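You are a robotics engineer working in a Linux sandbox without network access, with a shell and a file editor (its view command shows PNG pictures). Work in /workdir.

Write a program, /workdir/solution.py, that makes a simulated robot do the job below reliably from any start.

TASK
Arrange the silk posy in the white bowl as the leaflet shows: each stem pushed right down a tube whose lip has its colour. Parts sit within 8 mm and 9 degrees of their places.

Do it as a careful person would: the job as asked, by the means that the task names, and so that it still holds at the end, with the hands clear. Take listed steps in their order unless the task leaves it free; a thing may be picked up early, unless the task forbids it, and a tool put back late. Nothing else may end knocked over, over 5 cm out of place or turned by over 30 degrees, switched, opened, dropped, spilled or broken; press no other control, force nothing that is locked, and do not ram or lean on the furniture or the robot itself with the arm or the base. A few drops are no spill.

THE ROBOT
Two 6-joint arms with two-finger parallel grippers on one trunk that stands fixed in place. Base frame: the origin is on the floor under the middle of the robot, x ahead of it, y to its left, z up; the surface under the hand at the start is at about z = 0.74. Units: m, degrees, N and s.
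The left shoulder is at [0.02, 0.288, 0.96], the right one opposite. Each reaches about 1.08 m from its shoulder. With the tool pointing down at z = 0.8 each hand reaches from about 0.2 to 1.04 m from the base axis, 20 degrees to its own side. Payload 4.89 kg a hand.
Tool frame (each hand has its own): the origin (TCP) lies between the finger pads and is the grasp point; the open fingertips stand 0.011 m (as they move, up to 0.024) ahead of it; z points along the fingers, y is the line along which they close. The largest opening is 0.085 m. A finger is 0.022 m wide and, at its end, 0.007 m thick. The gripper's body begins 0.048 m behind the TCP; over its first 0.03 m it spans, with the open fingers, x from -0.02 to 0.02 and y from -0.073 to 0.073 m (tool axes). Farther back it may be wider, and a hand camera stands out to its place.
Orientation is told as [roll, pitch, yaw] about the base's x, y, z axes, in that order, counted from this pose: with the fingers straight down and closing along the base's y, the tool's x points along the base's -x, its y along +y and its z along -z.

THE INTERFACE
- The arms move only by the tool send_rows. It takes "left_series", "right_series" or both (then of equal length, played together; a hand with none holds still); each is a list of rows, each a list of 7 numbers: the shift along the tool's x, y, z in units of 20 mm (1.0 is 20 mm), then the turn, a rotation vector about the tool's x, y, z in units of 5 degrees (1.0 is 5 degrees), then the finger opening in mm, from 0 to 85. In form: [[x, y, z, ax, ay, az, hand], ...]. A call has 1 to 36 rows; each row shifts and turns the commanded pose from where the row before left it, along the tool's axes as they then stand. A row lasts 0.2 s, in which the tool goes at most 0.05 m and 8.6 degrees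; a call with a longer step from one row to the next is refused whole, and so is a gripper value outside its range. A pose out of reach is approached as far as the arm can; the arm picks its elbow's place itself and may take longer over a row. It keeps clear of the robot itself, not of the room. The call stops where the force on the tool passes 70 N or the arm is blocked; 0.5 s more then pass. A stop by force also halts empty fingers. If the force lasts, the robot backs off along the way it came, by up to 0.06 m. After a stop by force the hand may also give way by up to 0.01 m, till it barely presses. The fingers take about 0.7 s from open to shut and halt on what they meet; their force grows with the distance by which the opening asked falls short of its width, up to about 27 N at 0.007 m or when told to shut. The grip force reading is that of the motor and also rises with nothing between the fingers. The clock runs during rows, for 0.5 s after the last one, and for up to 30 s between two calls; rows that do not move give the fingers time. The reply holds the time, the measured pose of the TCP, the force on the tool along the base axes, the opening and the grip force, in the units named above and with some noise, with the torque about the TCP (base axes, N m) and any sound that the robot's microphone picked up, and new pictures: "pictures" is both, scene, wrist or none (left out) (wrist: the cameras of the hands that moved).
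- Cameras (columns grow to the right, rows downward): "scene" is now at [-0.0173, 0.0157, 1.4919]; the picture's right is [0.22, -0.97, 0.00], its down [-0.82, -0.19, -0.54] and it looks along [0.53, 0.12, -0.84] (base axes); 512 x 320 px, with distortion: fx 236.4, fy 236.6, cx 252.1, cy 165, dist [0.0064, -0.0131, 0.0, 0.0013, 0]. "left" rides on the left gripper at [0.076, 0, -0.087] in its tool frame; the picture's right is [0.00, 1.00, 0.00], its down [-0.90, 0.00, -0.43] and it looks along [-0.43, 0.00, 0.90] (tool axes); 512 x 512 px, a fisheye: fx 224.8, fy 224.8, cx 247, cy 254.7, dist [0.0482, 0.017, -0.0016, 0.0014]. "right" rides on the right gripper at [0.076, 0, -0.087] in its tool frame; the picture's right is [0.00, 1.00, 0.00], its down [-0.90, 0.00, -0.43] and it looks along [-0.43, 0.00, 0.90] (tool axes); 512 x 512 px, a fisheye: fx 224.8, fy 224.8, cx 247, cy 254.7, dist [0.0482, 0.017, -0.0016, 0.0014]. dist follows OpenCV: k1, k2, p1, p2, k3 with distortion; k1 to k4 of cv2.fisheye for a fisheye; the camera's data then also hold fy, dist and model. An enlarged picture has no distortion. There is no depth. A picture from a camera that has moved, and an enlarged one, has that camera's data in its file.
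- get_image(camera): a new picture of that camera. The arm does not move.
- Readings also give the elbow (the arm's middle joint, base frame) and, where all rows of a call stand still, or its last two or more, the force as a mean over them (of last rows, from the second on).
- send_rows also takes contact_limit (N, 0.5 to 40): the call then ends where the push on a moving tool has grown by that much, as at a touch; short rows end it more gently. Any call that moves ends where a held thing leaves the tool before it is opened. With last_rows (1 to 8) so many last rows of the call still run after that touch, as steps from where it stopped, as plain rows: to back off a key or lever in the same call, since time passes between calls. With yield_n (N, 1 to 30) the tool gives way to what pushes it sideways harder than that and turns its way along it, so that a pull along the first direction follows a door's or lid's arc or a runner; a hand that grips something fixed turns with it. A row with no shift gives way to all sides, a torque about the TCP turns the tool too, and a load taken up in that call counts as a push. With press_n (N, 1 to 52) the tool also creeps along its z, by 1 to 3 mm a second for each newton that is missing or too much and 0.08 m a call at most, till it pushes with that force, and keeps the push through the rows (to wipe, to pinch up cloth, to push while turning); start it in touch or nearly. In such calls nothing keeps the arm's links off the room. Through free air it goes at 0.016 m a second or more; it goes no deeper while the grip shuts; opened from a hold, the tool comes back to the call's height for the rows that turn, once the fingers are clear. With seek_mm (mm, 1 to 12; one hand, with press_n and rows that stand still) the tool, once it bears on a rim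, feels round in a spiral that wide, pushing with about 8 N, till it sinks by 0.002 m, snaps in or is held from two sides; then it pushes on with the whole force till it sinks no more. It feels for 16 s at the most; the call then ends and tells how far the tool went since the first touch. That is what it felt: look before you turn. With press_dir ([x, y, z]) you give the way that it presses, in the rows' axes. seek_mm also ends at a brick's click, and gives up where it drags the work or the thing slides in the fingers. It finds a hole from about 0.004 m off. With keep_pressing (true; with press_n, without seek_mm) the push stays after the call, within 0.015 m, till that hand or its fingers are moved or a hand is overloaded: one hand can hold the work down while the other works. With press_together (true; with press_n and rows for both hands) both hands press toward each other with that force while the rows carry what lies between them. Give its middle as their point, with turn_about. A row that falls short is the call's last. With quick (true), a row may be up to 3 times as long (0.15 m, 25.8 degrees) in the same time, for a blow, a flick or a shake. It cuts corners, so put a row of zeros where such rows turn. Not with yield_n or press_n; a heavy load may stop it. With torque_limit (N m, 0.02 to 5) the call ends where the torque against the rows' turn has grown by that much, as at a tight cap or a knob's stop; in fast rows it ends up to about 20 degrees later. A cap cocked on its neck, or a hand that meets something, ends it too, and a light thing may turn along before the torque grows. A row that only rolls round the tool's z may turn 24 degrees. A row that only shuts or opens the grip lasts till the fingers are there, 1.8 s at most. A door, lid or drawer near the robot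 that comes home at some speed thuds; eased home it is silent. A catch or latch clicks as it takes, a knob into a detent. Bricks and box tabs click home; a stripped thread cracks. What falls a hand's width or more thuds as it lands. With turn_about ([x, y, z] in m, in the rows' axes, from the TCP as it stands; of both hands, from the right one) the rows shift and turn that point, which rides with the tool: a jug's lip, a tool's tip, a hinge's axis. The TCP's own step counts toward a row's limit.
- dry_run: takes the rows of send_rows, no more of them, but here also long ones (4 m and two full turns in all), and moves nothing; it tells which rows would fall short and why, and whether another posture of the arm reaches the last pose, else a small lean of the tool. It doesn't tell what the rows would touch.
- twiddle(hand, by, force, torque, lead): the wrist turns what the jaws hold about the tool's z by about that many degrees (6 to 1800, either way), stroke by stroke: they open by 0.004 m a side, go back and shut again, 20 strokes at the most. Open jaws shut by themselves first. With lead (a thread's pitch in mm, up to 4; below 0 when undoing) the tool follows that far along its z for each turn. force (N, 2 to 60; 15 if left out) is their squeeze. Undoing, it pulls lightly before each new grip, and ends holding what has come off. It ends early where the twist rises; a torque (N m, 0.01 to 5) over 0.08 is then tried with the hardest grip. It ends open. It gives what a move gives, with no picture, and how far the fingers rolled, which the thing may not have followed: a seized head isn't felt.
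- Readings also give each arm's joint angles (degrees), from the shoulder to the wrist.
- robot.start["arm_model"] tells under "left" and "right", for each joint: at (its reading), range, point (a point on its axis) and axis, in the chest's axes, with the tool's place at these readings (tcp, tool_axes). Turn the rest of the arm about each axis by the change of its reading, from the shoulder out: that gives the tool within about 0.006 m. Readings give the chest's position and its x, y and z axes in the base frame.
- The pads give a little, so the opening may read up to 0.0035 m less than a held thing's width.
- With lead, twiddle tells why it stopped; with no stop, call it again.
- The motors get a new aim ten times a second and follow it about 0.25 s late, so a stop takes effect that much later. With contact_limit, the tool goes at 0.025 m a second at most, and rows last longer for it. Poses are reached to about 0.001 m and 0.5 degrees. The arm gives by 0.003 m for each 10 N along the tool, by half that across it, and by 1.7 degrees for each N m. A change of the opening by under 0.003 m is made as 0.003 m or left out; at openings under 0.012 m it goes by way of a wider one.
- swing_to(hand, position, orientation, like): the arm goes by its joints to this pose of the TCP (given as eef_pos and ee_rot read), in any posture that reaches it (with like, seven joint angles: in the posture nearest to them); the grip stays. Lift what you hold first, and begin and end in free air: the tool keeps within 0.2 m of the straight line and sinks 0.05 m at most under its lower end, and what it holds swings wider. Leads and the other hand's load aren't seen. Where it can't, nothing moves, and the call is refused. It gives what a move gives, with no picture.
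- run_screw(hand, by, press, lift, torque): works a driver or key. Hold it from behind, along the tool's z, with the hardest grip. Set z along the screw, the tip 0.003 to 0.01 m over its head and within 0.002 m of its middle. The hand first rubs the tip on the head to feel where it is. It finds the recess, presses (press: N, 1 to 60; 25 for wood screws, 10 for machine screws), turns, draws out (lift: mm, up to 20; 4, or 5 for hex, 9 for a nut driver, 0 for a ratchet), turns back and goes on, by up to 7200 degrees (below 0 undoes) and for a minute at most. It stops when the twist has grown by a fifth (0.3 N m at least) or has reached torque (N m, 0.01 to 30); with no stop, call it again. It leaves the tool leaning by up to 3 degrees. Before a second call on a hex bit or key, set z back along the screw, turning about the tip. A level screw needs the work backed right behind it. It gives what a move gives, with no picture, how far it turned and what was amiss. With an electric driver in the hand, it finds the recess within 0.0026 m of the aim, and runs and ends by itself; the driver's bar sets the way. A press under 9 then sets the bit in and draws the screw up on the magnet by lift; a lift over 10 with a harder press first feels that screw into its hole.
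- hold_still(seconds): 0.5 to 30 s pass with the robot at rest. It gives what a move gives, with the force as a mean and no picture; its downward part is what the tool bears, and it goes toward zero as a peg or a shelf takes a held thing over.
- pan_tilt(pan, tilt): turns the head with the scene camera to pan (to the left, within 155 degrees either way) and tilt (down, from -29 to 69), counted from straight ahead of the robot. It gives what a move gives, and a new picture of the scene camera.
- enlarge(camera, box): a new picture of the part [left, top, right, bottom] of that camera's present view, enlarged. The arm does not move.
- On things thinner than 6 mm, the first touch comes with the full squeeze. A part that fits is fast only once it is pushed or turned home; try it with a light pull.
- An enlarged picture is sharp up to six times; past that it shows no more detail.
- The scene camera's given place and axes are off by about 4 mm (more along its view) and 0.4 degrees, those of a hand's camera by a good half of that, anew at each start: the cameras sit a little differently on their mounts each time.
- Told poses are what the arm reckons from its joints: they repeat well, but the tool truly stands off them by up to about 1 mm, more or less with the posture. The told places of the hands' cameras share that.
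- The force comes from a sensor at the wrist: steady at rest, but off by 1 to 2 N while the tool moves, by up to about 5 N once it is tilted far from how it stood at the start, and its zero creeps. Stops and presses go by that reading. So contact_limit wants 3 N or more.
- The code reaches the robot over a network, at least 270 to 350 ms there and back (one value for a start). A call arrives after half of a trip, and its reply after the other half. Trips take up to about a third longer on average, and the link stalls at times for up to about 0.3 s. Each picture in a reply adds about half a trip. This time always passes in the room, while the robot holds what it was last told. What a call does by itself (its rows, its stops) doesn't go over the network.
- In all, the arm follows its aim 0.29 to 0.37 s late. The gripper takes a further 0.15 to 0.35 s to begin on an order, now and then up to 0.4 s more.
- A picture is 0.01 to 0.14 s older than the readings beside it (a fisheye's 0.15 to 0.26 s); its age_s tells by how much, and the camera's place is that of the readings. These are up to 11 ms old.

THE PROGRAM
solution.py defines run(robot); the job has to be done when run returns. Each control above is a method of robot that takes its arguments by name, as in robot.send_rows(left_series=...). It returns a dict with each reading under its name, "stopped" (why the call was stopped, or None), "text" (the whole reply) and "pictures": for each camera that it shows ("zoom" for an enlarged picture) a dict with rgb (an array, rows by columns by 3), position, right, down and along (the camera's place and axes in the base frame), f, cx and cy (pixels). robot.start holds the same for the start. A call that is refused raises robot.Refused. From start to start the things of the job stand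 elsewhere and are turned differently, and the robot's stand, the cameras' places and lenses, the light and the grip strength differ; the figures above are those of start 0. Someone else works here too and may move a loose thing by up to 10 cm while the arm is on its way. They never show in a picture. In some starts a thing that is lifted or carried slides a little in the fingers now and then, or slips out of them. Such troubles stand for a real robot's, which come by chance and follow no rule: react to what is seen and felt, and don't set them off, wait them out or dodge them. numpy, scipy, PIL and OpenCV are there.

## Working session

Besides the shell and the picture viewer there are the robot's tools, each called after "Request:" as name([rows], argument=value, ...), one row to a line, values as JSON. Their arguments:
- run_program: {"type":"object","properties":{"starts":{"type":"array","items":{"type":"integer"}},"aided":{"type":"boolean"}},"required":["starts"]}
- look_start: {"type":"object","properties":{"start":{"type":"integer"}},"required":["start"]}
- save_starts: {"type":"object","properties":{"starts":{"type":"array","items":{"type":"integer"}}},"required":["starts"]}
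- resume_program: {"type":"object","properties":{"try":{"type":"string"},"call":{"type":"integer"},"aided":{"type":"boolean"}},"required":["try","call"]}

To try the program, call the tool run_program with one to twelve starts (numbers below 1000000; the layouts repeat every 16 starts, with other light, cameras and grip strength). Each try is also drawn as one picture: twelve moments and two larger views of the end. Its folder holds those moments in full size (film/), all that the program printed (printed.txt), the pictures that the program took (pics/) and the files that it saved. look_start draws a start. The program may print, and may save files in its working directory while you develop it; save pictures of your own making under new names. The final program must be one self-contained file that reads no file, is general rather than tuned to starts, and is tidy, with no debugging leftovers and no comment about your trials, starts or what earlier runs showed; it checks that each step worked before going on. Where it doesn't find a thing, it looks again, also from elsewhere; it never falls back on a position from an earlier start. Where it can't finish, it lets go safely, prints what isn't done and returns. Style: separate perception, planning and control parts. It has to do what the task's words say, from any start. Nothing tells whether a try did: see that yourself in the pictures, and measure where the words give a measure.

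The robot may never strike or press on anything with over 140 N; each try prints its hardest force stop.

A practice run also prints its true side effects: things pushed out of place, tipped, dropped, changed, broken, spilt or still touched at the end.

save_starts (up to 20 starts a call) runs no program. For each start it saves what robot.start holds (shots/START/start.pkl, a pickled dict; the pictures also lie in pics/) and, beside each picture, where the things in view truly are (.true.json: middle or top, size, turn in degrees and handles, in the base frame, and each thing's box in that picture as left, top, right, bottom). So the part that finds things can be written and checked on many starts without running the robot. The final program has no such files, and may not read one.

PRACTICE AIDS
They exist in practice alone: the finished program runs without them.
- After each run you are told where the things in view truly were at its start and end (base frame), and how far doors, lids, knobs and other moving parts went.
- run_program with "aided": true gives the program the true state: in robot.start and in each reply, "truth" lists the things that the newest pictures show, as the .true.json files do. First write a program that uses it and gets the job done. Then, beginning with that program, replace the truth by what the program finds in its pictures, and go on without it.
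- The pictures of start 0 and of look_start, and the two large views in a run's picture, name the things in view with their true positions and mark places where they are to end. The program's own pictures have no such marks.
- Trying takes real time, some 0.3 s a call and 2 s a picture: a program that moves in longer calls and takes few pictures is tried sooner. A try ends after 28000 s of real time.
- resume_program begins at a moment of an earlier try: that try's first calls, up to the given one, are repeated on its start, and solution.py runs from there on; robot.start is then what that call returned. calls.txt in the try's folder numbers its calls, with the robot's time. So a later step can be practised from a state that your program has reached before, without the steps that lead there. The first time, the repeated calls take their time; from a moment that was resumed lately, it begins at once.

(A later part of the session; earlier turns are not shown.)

Request:
run_program(starts=[56,57,58,59,60,61,62,63])

```text
start 56: the program ran to its end; ended at 1887 s after 997 calls; force stops 0; side effects: none; picture: runs/042_start56/film.png
truly, at the start (base frame, m): posy bowl middle [0.57, 0.075, 0.779], turned -38.0 degrees; leaf sprig middle [0.623, 0.233, 0.75], turned -142.0 degrees; leaf sprig middle [0.459, -0.343, 0.75], turned -39.0 degrees; leaf sprig middle [0.675, 0.362, 0.75], turned 30.0 degrees; leaf sprig middle [0.377, -0.251, 0.75], turned -58.0 degrees; lavender stem middle [0.441, 0.344, 0.808], turned -90.0 degrees; lavender stem middle [0.442, -0.245, 0.808], turned 0.0 degrees; lavender stem middle [0.513, 0.494, 0.808], turned 90.0 degrees; lavender stem middle [0.512, -0.097, 0.808], turned 180.0 degrees; cream rose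 middle [0.467, 0.235, 0.752], turned -50.0 degrees; cream rose middle [0.483, -0.274, 0.751], turned 107.0 degrees; cream rose middle [0.366, 0.494, 0.751], turned 162.0 degrees; cream rose middle [0.638, -0.241, 0.752], turned -3.0 degrees; pink rose middle [0.499, 0.532, 0.769], turned 85.0 degrees; pink rose middle [0.377, -0.126, 0.752], turned -158.0 degrees; pink rose middle [0.374, 0.38, 0.752], turned 0.0 degrees
truly, at the end (base frame, m): posy bowl middle [0.571, 0.076, 0.779], turned -39.0 degrees; leaf sprig middle [0.621, 0.142, 0.835], turned 110.0 degrees; leaf sprig middle [0.522, 0.011, 0.836], turned -45.0 degrees; leaf sprig middle [0.637, 0.026, 0.835], turned 20.0 degrees; leaf sprig middle [0.509, 0.13, 0.836], turned 76.0 degrees; lavender stem middle [0.481, 0.066, 0.834], turned -152.0 degrees; lavender stem middle [0.662, 0.086, 0.834], turned 66.0 degrees; lavender stem middle [0.561, 0.166, 0.834], turned -128.0 degrees; lavender stem middle [0.582, -0.014, 0.834], turned 156.0 degrees; cream rose middle [0.577, 0.016, 0.844], turned -43.0 degrees; cream rose middle [0.512, 0.07, 0.844], turned -144.0 degrees; cream rose middle [0.565, 0.135, 0.844], turned 97.0 degrees; cream rose middle [0.631, 0.082, 0.844], turned -173.0 degrees; pink rose middle [0.547, 0.045, 0.856], turned 74.0 degrees; pink rose middle [0.596, 0.107, 0.856], turned -173.0 degrees; pink rose middle [0.541, 0.101, 0.856], turned 141.0 degrees
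The posy is arranged.

start 57: the program ran to its end; ended at 2883 s after 1600 calls; force stops 0; side effects: none; picture: runs/042_start57/film.png
truly, at the start (base frame, m): posy bowl middle [0.566, 0.154, 0.779], turned -96.0 degrees; leaf sprig middle [0.529, 0.332, 0.751], turned -124.0 degrees; leaf sprig middle [0.624, -0.07, 0.75], turned -57.0 degrees; leaf sprig middle [0.414, 0.642, 0.75], turned 66.0 degrees; leaf sprig middle [0.384, -0.313, 0.75], turned 54.0 degrees; lavender stem middle [0.391, 0.394, 0.808], turned -90.0 degrees; lavender stem middle [0.392, -0.195, 0.808], turned 0.0 degrees; lavender stem middle [0.463, 0.544, 0.808], turned 90.0 degrees; lavender stem middle [0.462, -0.047, 0.808], turned 180.0 degrees; cream rose middle [0.368, 0.274, 0.751], turned -169.0 degrees; cream rose middle [0.413, 0.057, 0.752], turned 177.0 degrees; cream rose middle [0.552, 0.487, 0.777], turned 116.0 degrees; cream rose middle [0.58, 0.024, 0.752], turned 93.0 degrees; pink rose middle [0.346, 0.354, 0.75], turned 91.0 degrees; pink rose middle [0.334, -0.024, 0.752], turned -155.0 degrees; pink rose middle [0.391, 0.169, 0.752], turned -106.0 degrees
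truly, at the end (base frame, m): posy bowl middle [0.566, 0.154, 0.779], turned -96.0 degrees; leaf sprig middle [0.572, 0.235, 0.836], turned 161.0 degrees; leaf sprig middle [0.648, 0.148, 0.835], turned 53.0 degrees; leaf sprig middle [0.687, 0.333, 0.75], turned 23.0 degrees; leaf sprig middle [0.559, 0.072, 0.836], turned -24.0 degrees; lavender stem middle [0.508, 0.224, 0.834], turned -96.0 degrees; lavender stem middle [0.495, 0.097, 0.834], turned -50.0 degrees; lavender stem middle [0.636, 0.211, 0.834], turned 174.0 degrees; lavender stem middle [0.623, 0.084, 0.834], turned -166.0 degrees; cream rose middle [0.612, 0.192, 0.844], turned 41.0 degrees; cream rose middle [0.603, 0.108, 0.844], turned 95.0 degrees; cream rose middle [0.528, 0.2, 0.844], turned 62.0 degrees; cream rose middle [0.519, 0.117, 0.844], turned -30.0 degrees; pink rose middle [0.562, 0.114, 0.856], turned -42.0 degrees; pink rose middle [0.605, 0.15, 0.856], turned 135.0 degrees; pink rose middle [0.526, 0.158, 0.856], turned -3.0 degrees
Looking again: the left hand cannot bring the leaf sprig to a tube.
Looking again: the left hand cannot bring the leaf sprig to a tube.
Looking again: the left hand cannot bring the leaf sprig to a tube.
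Looking again: the left hand cannot bring the leaf sprig to a tube.
Looking again: the left hand cannot bring the leaf sprig to a tube.
Looking again: the left hand cannot bring the leaf sprig to a tube.
Looking again: the left hand cannot bring the leaf sprig to a tube.
Looking again: the left hand cannot bring the leaf sprig to a tube.
Looking again: the cream rose does not go into its tube.
Not done: 1 x leaf sprig.

start 58: the program ran to its end; ended at 2565 s after 1223 calls; force stops 0; side effects: none; picture: runs/042_start58/film.png
truly, at the start (base frame, m): posy bowl middle [0.571, 0.142, 0.779], turned -86.0 degrees; leaf sprig middle [0.669, 0.336, 0.75], turned 9.0 degrees; leaf sprig middle [0.54, -0.025, 0.75], turned -102.0 degrees; leaf sprig middle [0.705, 0.505, 0.75], turned 12.0 degrees; leaf sprig middle [0.427, -0.358, 0.75], turned -162.0 degrees; lavender stem middle [0.441, 0.344, 0.808], turned -90.0 degrees; lavender stem middle [0.442, -0.245, 0.808], turned 0.0 degrees; lavender stem middle [0.513, 0.494, 0.808], turned 90.0 degrees; lavender stem middle [0.512, -0.097, 0.808], turned 180.0 degrees; cream rose middle [0.426, 0.15, 0.751], turned 7.0 degrees; cream rose middle [0.353, -0.023, 0.751], turned 174.0 degrees; cream rose middle [0.378, 0.31, 0.752], turned 26.0 degrees; cream rose middle [0.662, -0.051, 0.752], turned 1.0 degrees; pink rose middle [0.444, 0.591, 0.752], turned 126.0 degrees; pink rose middle [0.454, -0.041, 0.769], turned 98.0 degrees; pink rose middle [0.404, 0.427, 0.752], turned -177.0 degrees
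truly, at the end (base frame, m): posy bowl middle [0.571, 0.142, 0.779], turned -86.0 degrees; leaf sprig middle [0.653, 0.15, 0.835], turned 63.0 degrees; leaf sprig middle [0.49, 0.133, 0.836], turned -108.0 degrees; leaf sprig middle [0.563, 0.223, 0.836], turned 162.0 degrees; leaf sprig middle [0.579, 0.06, 0.836], turned -2.0 degrees; lavender stem middle [0.63, 0.21, 0.834], turned 73.0 degrees; lavender stem middle [0.511, 0.073, 0.834], turned -47.0 degrees; lavender stem middle [0.502, 0.201, 0.834], turned 141.0 degrees; lavender stem middle [0.64, 0.082, 0.834], turned -137.0 degrees; cream rose middle [0.526, 0.181, 0.844], turned -41.0 degrees; cream rose middle [0.61, 0.187, 0.844], turned -174.0 degrees; cream rose middle [0.533, 0.096, 0.844], turned -76.0 degrees; cream rose middle [0.616, 0.102, 0.843], turned 84.0 degrees; pink rose middle [0.611, 0.144, 0.856], turned 87.0 degrees; pink rose middle [0.568, 0.181, 0.856], turned -30.0 degrees; pink rose middle [0.532, 0.138, 0.856], turned 107.0 degrees
Looking again: the lavender stem has slipped out of the right hand.
The posy is arranged.

start 59: the program ran to its end; ended at 2177 s after 1173 calls; force stops 0; side effects: none; picture: runs/042_start59/film.png
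truly, at the start (base frame, m): posy bowl middle [0.503, 0.174, 0.779], turned -90.0 degrees; leaf sprig middle [0.619, 0.611, 0.75], turned -15.0 degrees; leaf sprig middle [0.601, 0.059, 0.75], turned -43.0 degrees; leaf sprig middle [0.604, 0.328, 0.75], turned -26.0 degrees; leaf sprig middle [0.391, -0.285, 0.75], turned -98.0 degrees; lavender stem middle [0.391, 0.394, 0.808], turned -90.0 degrees; lavender stem middle [0.392, -0.195, 0.808], turned 0.0 degrees; lavender stem middle [0.463, 0.544, 0.808], turned 90.0 degrees; lavender stem middle [0.462, -0.047, 0.808], turned 180.0 degrees; cream rose middle [0.606, 0.374, 0.751], turned 162.0 degrees; cream rose middle [0.378, 0.1, 0.751], turned 14.0 degrees; cream rose middle [0.339, 0.423, 0.752], turned -14.0 degrees; cream rose middle [0.33, -0.069, 0.752], turned 7.0 degrees; pink rose middle [0.466, 0.309, 0.752], turned 73.0 degrees; pink rose middle [0.488, 0.044, 0.751], turned 88.0 degrees; pink rose middle [0.479, 0.672, 0.751], turned 155.0 degrees
truly, at the end (base frame, m): posy bowl middle [0.503, 0.174, 0.779], turned -90.0 degrees; leaf sprig middle [0.585, 0.177, 0.836], turned 66.0 degrees; leaf sprig middle [0.505, 0.091, 0.835], turned -55.0 degrees; leaf sprig middle [0.424, 0.174, 0.838], turned -9.0 degrees; leaf sprig middle [0.5, 0.256, 0.836], turned 164.0 degrees; lavender stem middle [0.438, 0.237, 0.834], turned 160.0 degrees; lavender stem middle [0.568, 0.11, 0.834], turned 15.0 degrees; lavender stem middle [0.567, 0.239, 0.834], turned -179.0 degrees; lavender stem middle [0.44, 0.109, 0.834], turned 140.0 degrees; cream rose middle [0.546, 0.132, 0.844], turned -36.0 degrees; cream rose middle [0.546, 0.216, 0.844], turned -143.0 degrees; cream rose middle [0.462,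 0.131, 0.844], turned -76.0 degrees; cream rose middle [0.461, 0.216, 0.844], turned -53.0 degrees; pink rose middle [0.463, 0.173, 0.856], turned 141.0 degrees; pink rose middle [0.503, 0.213, 0.856], turned -159.0 degrees; pink rose middle [0.503, 0.134, 0.856], turned -56.0 degrees
Looking again: the leaf sprig has slipped out of the left hand.
Looking again: the leaf sprig has slipped out of the right hand.
The posy is arranged.

start 60: the program ran to its end; ended at 2128 s after 1174 calls; force stops 0; side effects: none; picture: runs/042_start60/film.png
truly, at the start (base frame, m): posy bowl middle [0.551, 0.076, 0.779], turned -90.0 degrees; leaf sprig middle [0.414, 0.365, 0.754], turned 9.0 degrees; leaf sprig middle [0.38, 0.076, 0.75], turned -135.0 degrees; leaf sprig middle [0.64, 0.384, 0.75], turned -92.0 degrees; leaf sprig middle [0.349, -0.127, 0.75], turned 162.0 degrees; lavender stem middle [0.391, 0.394, 0.808], turned -90.0 degrees; lavender stem middle [0.392, -0.195, 0.808], turned 0.0 degrees; lavender stem middle [0.463, 0.544, 0.808], turned 90.0 degrees; lavender stem middle [0.462, -0.047, 0.808], turned 180.0 degrees; cream rose middle [0.572, 0.597, 0.752], turned -180.0 degrees; cream rose middle [0.584, -0.308, 0.752], turned -116.0 degrees; cream rose middle [0.449, 0.26, 0.751], turned -23.0 degrees; cream rose middle [0.595, -0.172, 0.751], turned -169.0 degrees; pink rose middle [0.397, 0.646, 0.752], turned -142.0 degrees; pink rose middle [0.324, -0.28, 0.752], turned -164.0 degrees; pink rose middle [0.377, 0.31, 0.751], turned 40.0 degrees
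truly, at the end (base frame, m): posy bowl middle [0.552, 0.076, 0.779], turned -90.0 degrees; leaf sprig middle [0.473, 0.076, 0.838], turned -3.0 degrees; leaf sprig middle [0.634, 0.079, 0.836], turned 71.0 degrees; leaf sprig middle [0.549, 0.158, 0.836], turned 156.0 degrees; leaf sprig middle [0.553, -0.007, 0.835], turned -62.0 degrees; lavender stem middle [0.487, 0.14, 0.834], turned -89.0 degrees; lavender stem middle [0.487, 0.012, 0.834], turned -51.0 degrees; lavender stem middle [0.615, 0.141, 0.834], turned -179.0 degrees; lavender stem middle [0.617, 0.012, 0.834], turned -165.0 degrees; cream rose middle [0.594, 0.034, 0.844], turned -3.0 degrees; cream rose middle [0.594, 0.118, 0.844], turned -153.0 degrees; cream rose middle [0.509, 0.034, 0.844], turned -94.0 degrees; cream rose middle [0.51, 0.118, 0.844], turned 176.0 degrees; pink rose middle [0.552, 0.036, 0.856], turned 138.0 degrees; pink rose middle [0.512, 0.076, 0.856], turned -3.0 degrees; pink rose middle [0.591, 0.076, 0.856], turned 24.0 degrees
Looking again: the left hand has not got the pink rose.
The posy is arranged.

start 61: the program ran to its end; ended at 1785 s after 932 calls; force stops 0; side effects: none; picture: runs/042_start61/film.png
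truly, at the start (base frame, m): posy bowl middle [0.589, 0.112, 0.779], turned 156.0 degrees; leaf sprig middle [0.417, 0.578, 0.75], turned 50.0 degrees; leaf sprig middle [0.351, 0.037, 0.75], turned 27.0 degrees; leaf sprig middle [0.603, 0.358, 0.75], turned 140.0 degrees; leaf sprig middle [0.626, -0.077, 0.752], turned -42.0 degrees; lavender stem middle [0.391, 0.344, 0.808], turned -90.0 degrees; lavender stem middle [0.364, -0.293, 0.808], turned 2.0 degrees; lavender stem middle [0.463, 0.494, 0.808], turned 90.0 degrees; lavender stem middle [0.429, -0.143, 0.808], turned -178.0 degrees; cream rose middle [0.532, 0.265, 0.759], turned 7.0 degrees; cream rose middle [0.343, -0.096, 0.751], turned 137.0 degrees; cream rose middle [0.534, 0.417, 0.81], turned -25.0 degrees; cream rose middle [0.379, -0.025, 0.751], turned 123.0 degrees; pink rose middle [0.642, 0.331, 0.752], turned 165.0 degrees; pink rose middle [0.619, -0.184, 0.752], turned 54.0 degrees; pink rose middle [0.406, 0.142, 0.752], turned -117.0 degrees
truly, at the end (base frame, m): posy bowl middle [0.589, 0.112, 0.779], turned 157.0 degrees; leaf sprig middle [0.619, 0.188, 0.836], turned 135.0 degrees; leaf sprig middle [0.554, 0.038, 0.836], turned 178.0 degrees; leaf sprig middle [0.512, 0.142, 0.836], turned -135.0 degrees; leaf sprig middle [0.664, 0.082, 0.836], turned 60.0 degrees; lavender stem middle [0.555, 0.196, 0.834], turned 137.0 degrees; lavender stem middle [0.504, 0.078, 0.834], turned 47.0 degrees; lavender stem middle [0.673, 0.146, 0.834], turned 157.0 degrees; lavender stem middle [0.622, 0.028, 0.834], turned -143.0 degrees; cream rose middle [0.533, 0.09, 0.844], turned -146.0 degrees; cream rose middle [0.644, 0.134, 0.844], turned -160.0 degrees; cream rose middle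 [0.61, 0.056, 0.844], turned 105.0 degrees; cream rose middle [0.566, 0.167, 0.844], turned -60.0 degrees; pink rose middle [0.625, 0.096, 0.856], turned -31.0 degrees; pink rose middle [0.604, 0.149, 0.856], turned -152.0 degrees; pink rose middle [0.552, 0.127, 0.856], turned -20.0 degrees
The posy is arranged.

start 62: the program ran to its end; ended at 2051 s after 1081 calls; force stops 0; side effects: none; picture: runs/042_start62/film.png
truly, at the start (base frame, m): posy bowl middle [0.56, 0.099, 0.779], turned 90.0 degrees; leaf sprig middle [0.333, 0.522, 0.75], turned -165.0 degrees; leaf sprig middle [0.619, -0.171, 0.75], turned 131.0 degrees; leaf sprig middle [0.606, 0.29, 0.75], turned -122.0 degrees; leaf sprig middle [0.509, -0.033, 0.75], turned 120.0 degrees; lavender stem middle [0.391, 0.344, 0.808], turned -90.0 degrees; lavender stem middle [0.413, -0.239, 0.808], turned 0.0 degrees; lavender stem middle [0.463, 0.494, 0.808], turned 90.0 degrees; lavender stem middle [0.484, -0.091, 0.808], turned 180.0 degrees; cream rose middle [0.531, 0.256, 0.752], turned 68.0 degrees; cream rose middle [0.583, -0.065, 0.751], turned -114.0 degrees; cream rose middle [0.398, 0.238, 0.752], turned 35.0 degrees; cream rose middle [0.393, 0.06, 0.751], turned 90.0 degrees; pink rose middle [0.408, 0.56, 0.751], turned -73.0 degrees; pink rose middle [0.44, -0.341, 0.752], turned 67.0 degrees; pink rose middle [0.329, 0.227, 0.752], turned -9.0 degrees
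truly, at the end (base frame, m): posy bowl middle [0.559, 0.1, 0.779], turned 90.0 degrees; leaf sprig middle [0.477, 0.103, 0.835], turned 121.0 degrees; leaf sprig middle [0.562, 0.018, 0.836], turned -22.0 degrees; leaf sprig middle [0.557, 0.182, 0.836], turned 158.0 degrees; leaf sprig middle [0.641, 0.097, 0.836], turned -70.0 degrees; lavender stem middle [0.495, 0.164, 0.834], turned -44.0 degrees; lavender stem middle [0.495, 0.036, 0.834], turned 113.0 degrees; lavender stem middle [0.623, 0.164, 0.834], turned 0.0 degrees; lavender stem middle [0.623, 0.036, 0.834], turned 83.0 degrees; cream rose middle [0.518, 0.143, 0.844], turned 126.0 degrees; cream rose middle [0.601, 0.142, 0.844], turned -120.0 degrees; cream rose middle [0.601, 0.057, 0.844], turned -4.0 degrees; cream rose middle [0.517, 0.058, 0.844], turned 80.0 degrees; pink rose middle [0.599, 0.1, 0.856], turned 47.0 degrees; pink rose middle [0.56, 0.14, 0.856], turned -144.0 degrees; pink rose middle [0.52, 0.101, 0.856], turned -97.0 degrees
The posy is arranged.

start 63: the program ran to its end; ended at 2093 s after 1108 calls; force stops 0; side effects: none; picture: runs/042_start63/film.png
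truly, at the start (base frame, m): posy bowl middle [0.584, 0.216, 0.779], turned 3.0 degrees; leaf sprig middle [0.667, 0.356, 0.75], turned 80.0 degrees; leaf sprig middle [0.325, 0.135, 0.751], turned 73.0 degrees; leaf sprig middle [0.565, 0.676, 0.75], turned -167.0 degrees; leaf sprig middle [0.531, 0.012, 0.75], turned 122.0 degrees; lavender stem middle [0.391, 0.394, 0.808], turned -90.0 degrees; lavender stem middle [0.392, -0.195, 0.808], turned 0.0 degrees; lavender stem middle [0.463, 0.544, 0.808], turned 90.0 degrees; lavender stem middle [0.462, -0.047, 0.808], turned 180.0 degrees; cream rose middle [0.326, 0.481, 0.752], turned -8.0 degrees; cream rose middle [0.626, 0.022, 0.751], turned -165.0 degrees; cream rose middle [0.421, 0.315, 0.752], turned -139.0 degrees; cream rose middle [0.335, -0.079, 0.752], turned -156.0 degrees; pink rose middle [0.664, 0.468, 0.752], turned 127.0 degrees; pink rose middle [0.41, 0.098, 0.752], turned 148.0 degrees; pink rose middle [0.634, 0.605, 0.752], turned -167.0 degrees
truly, at the end (base frame, m): posy bowl middle [0.584, 0.216, 0.779], turned 3.0 degrees; leaf sprig middle [0.577, 0.298, 0.836], turned 164.0 degrees; leaf sprig middle [0.503, 0.213, 0.836], turned 100.0 degrees; leaf sprig middle [0.592, 0.134, 0.836], turned -17.0 degrees; leaf sprig middle [0.666, 0.223, 0.836], turned 70.0 degrees; lavender stem middle [0.516, 0.276, 0.834], turned -89.0 degrees; lavender stem middle [0.524, 0.148, 0.834], turned -45.0 degrees; lavender stem middle [0.644, 0.284, 0.834], turned -178.0 degrees; lavender stem middle [0.653, 0.156, 0.834], turned -162.0 degrees; cream rose middle [0.544, 0.172, 0.844], turned 89.0 degrees; cream rose middle [0.624, 0.261, 0.844], turned 156.0 degrees; cream rose middle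 [0.629, 0.176, 0.844], turned 130.0 degrees; cream rose middle [0.54, 0.256, 0.844], turned -43.0 degrees; pink rose middle [0.624, 0.218, 0.856], turned 52.0 degrees; pink rose middle [0.587, 0.176, 0.856], turned 147.0 degrees; pink rose middle [0.545, 0.213, 0.856], turned 6.0 degrees
Looking again: the left hand has not got the cream rose.
Looking again: the pink rose has slipped out of the left hand.
The posy is arranged.
```

```bash
cd /workdir; ls; ls -d runs/* 2>/dev/null | tail -20
```

```text
all.sh
base.py
build.py
data
dbg.py
depths.py
dev.py
e1.py
e10.py
e11.py
e2.py
e3.py
e4.py
e5.py
e6.py
e7.py
e8.py
e9.py
ed.py
ev.py
exp1.py
exp2.py
exp3.py
exp4.py
exp5.py
final_a.py
final_b.py
fitbowl.py
fitbowl2.py
grips.py
hist.py
hook.py
hook_short.py
mkx.py
mock.py
mont.py
o1.txt
o2.txt
pics
q.py
runs
shots
solution.py
src
src_v1
src_v2
src_v3
src_v4
src_v6
src_v7
src_v8
src_v9
start0
t.py
t10.py
t10_new.txt
t11.py
t12.py
t13.py
t14.py
t15.py
t16.py
t17.py
t18.py
t19.py
t2.py
t20.py
t21.py
t22.py
t23.py
t24.py
t25.py
t26.py
t27.py
t28.py
t3.py
t30.py
t31.py
t32.py
t33.py
t34.py
t35.py
t36.py
t37.py
t38.py
t39.py
t3_old.txt
t4.py
t40.py
t41.py
t42.py
t43.py
t5.py
t6.py
t7.py
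t8.py
t9.py
v
verify.py
x1.py
x2.py
x3.py
x4.py
x5.py
xbase.py
runs/034_start51
runs/034_start52
runs/034_start53
runs/034_start54
runs/034_start55
runs/035_start55
runs/036_start55
runs/037_start50
runs/038_start55
runs/039_start55
runs/040_start55
runs/041_start55
runs/042_start56
runs/042_start57
runs/042_start58
runs/042_start59
runs/042_start60
runs/042_start61
runs/042_start62
runs/042_start63
```

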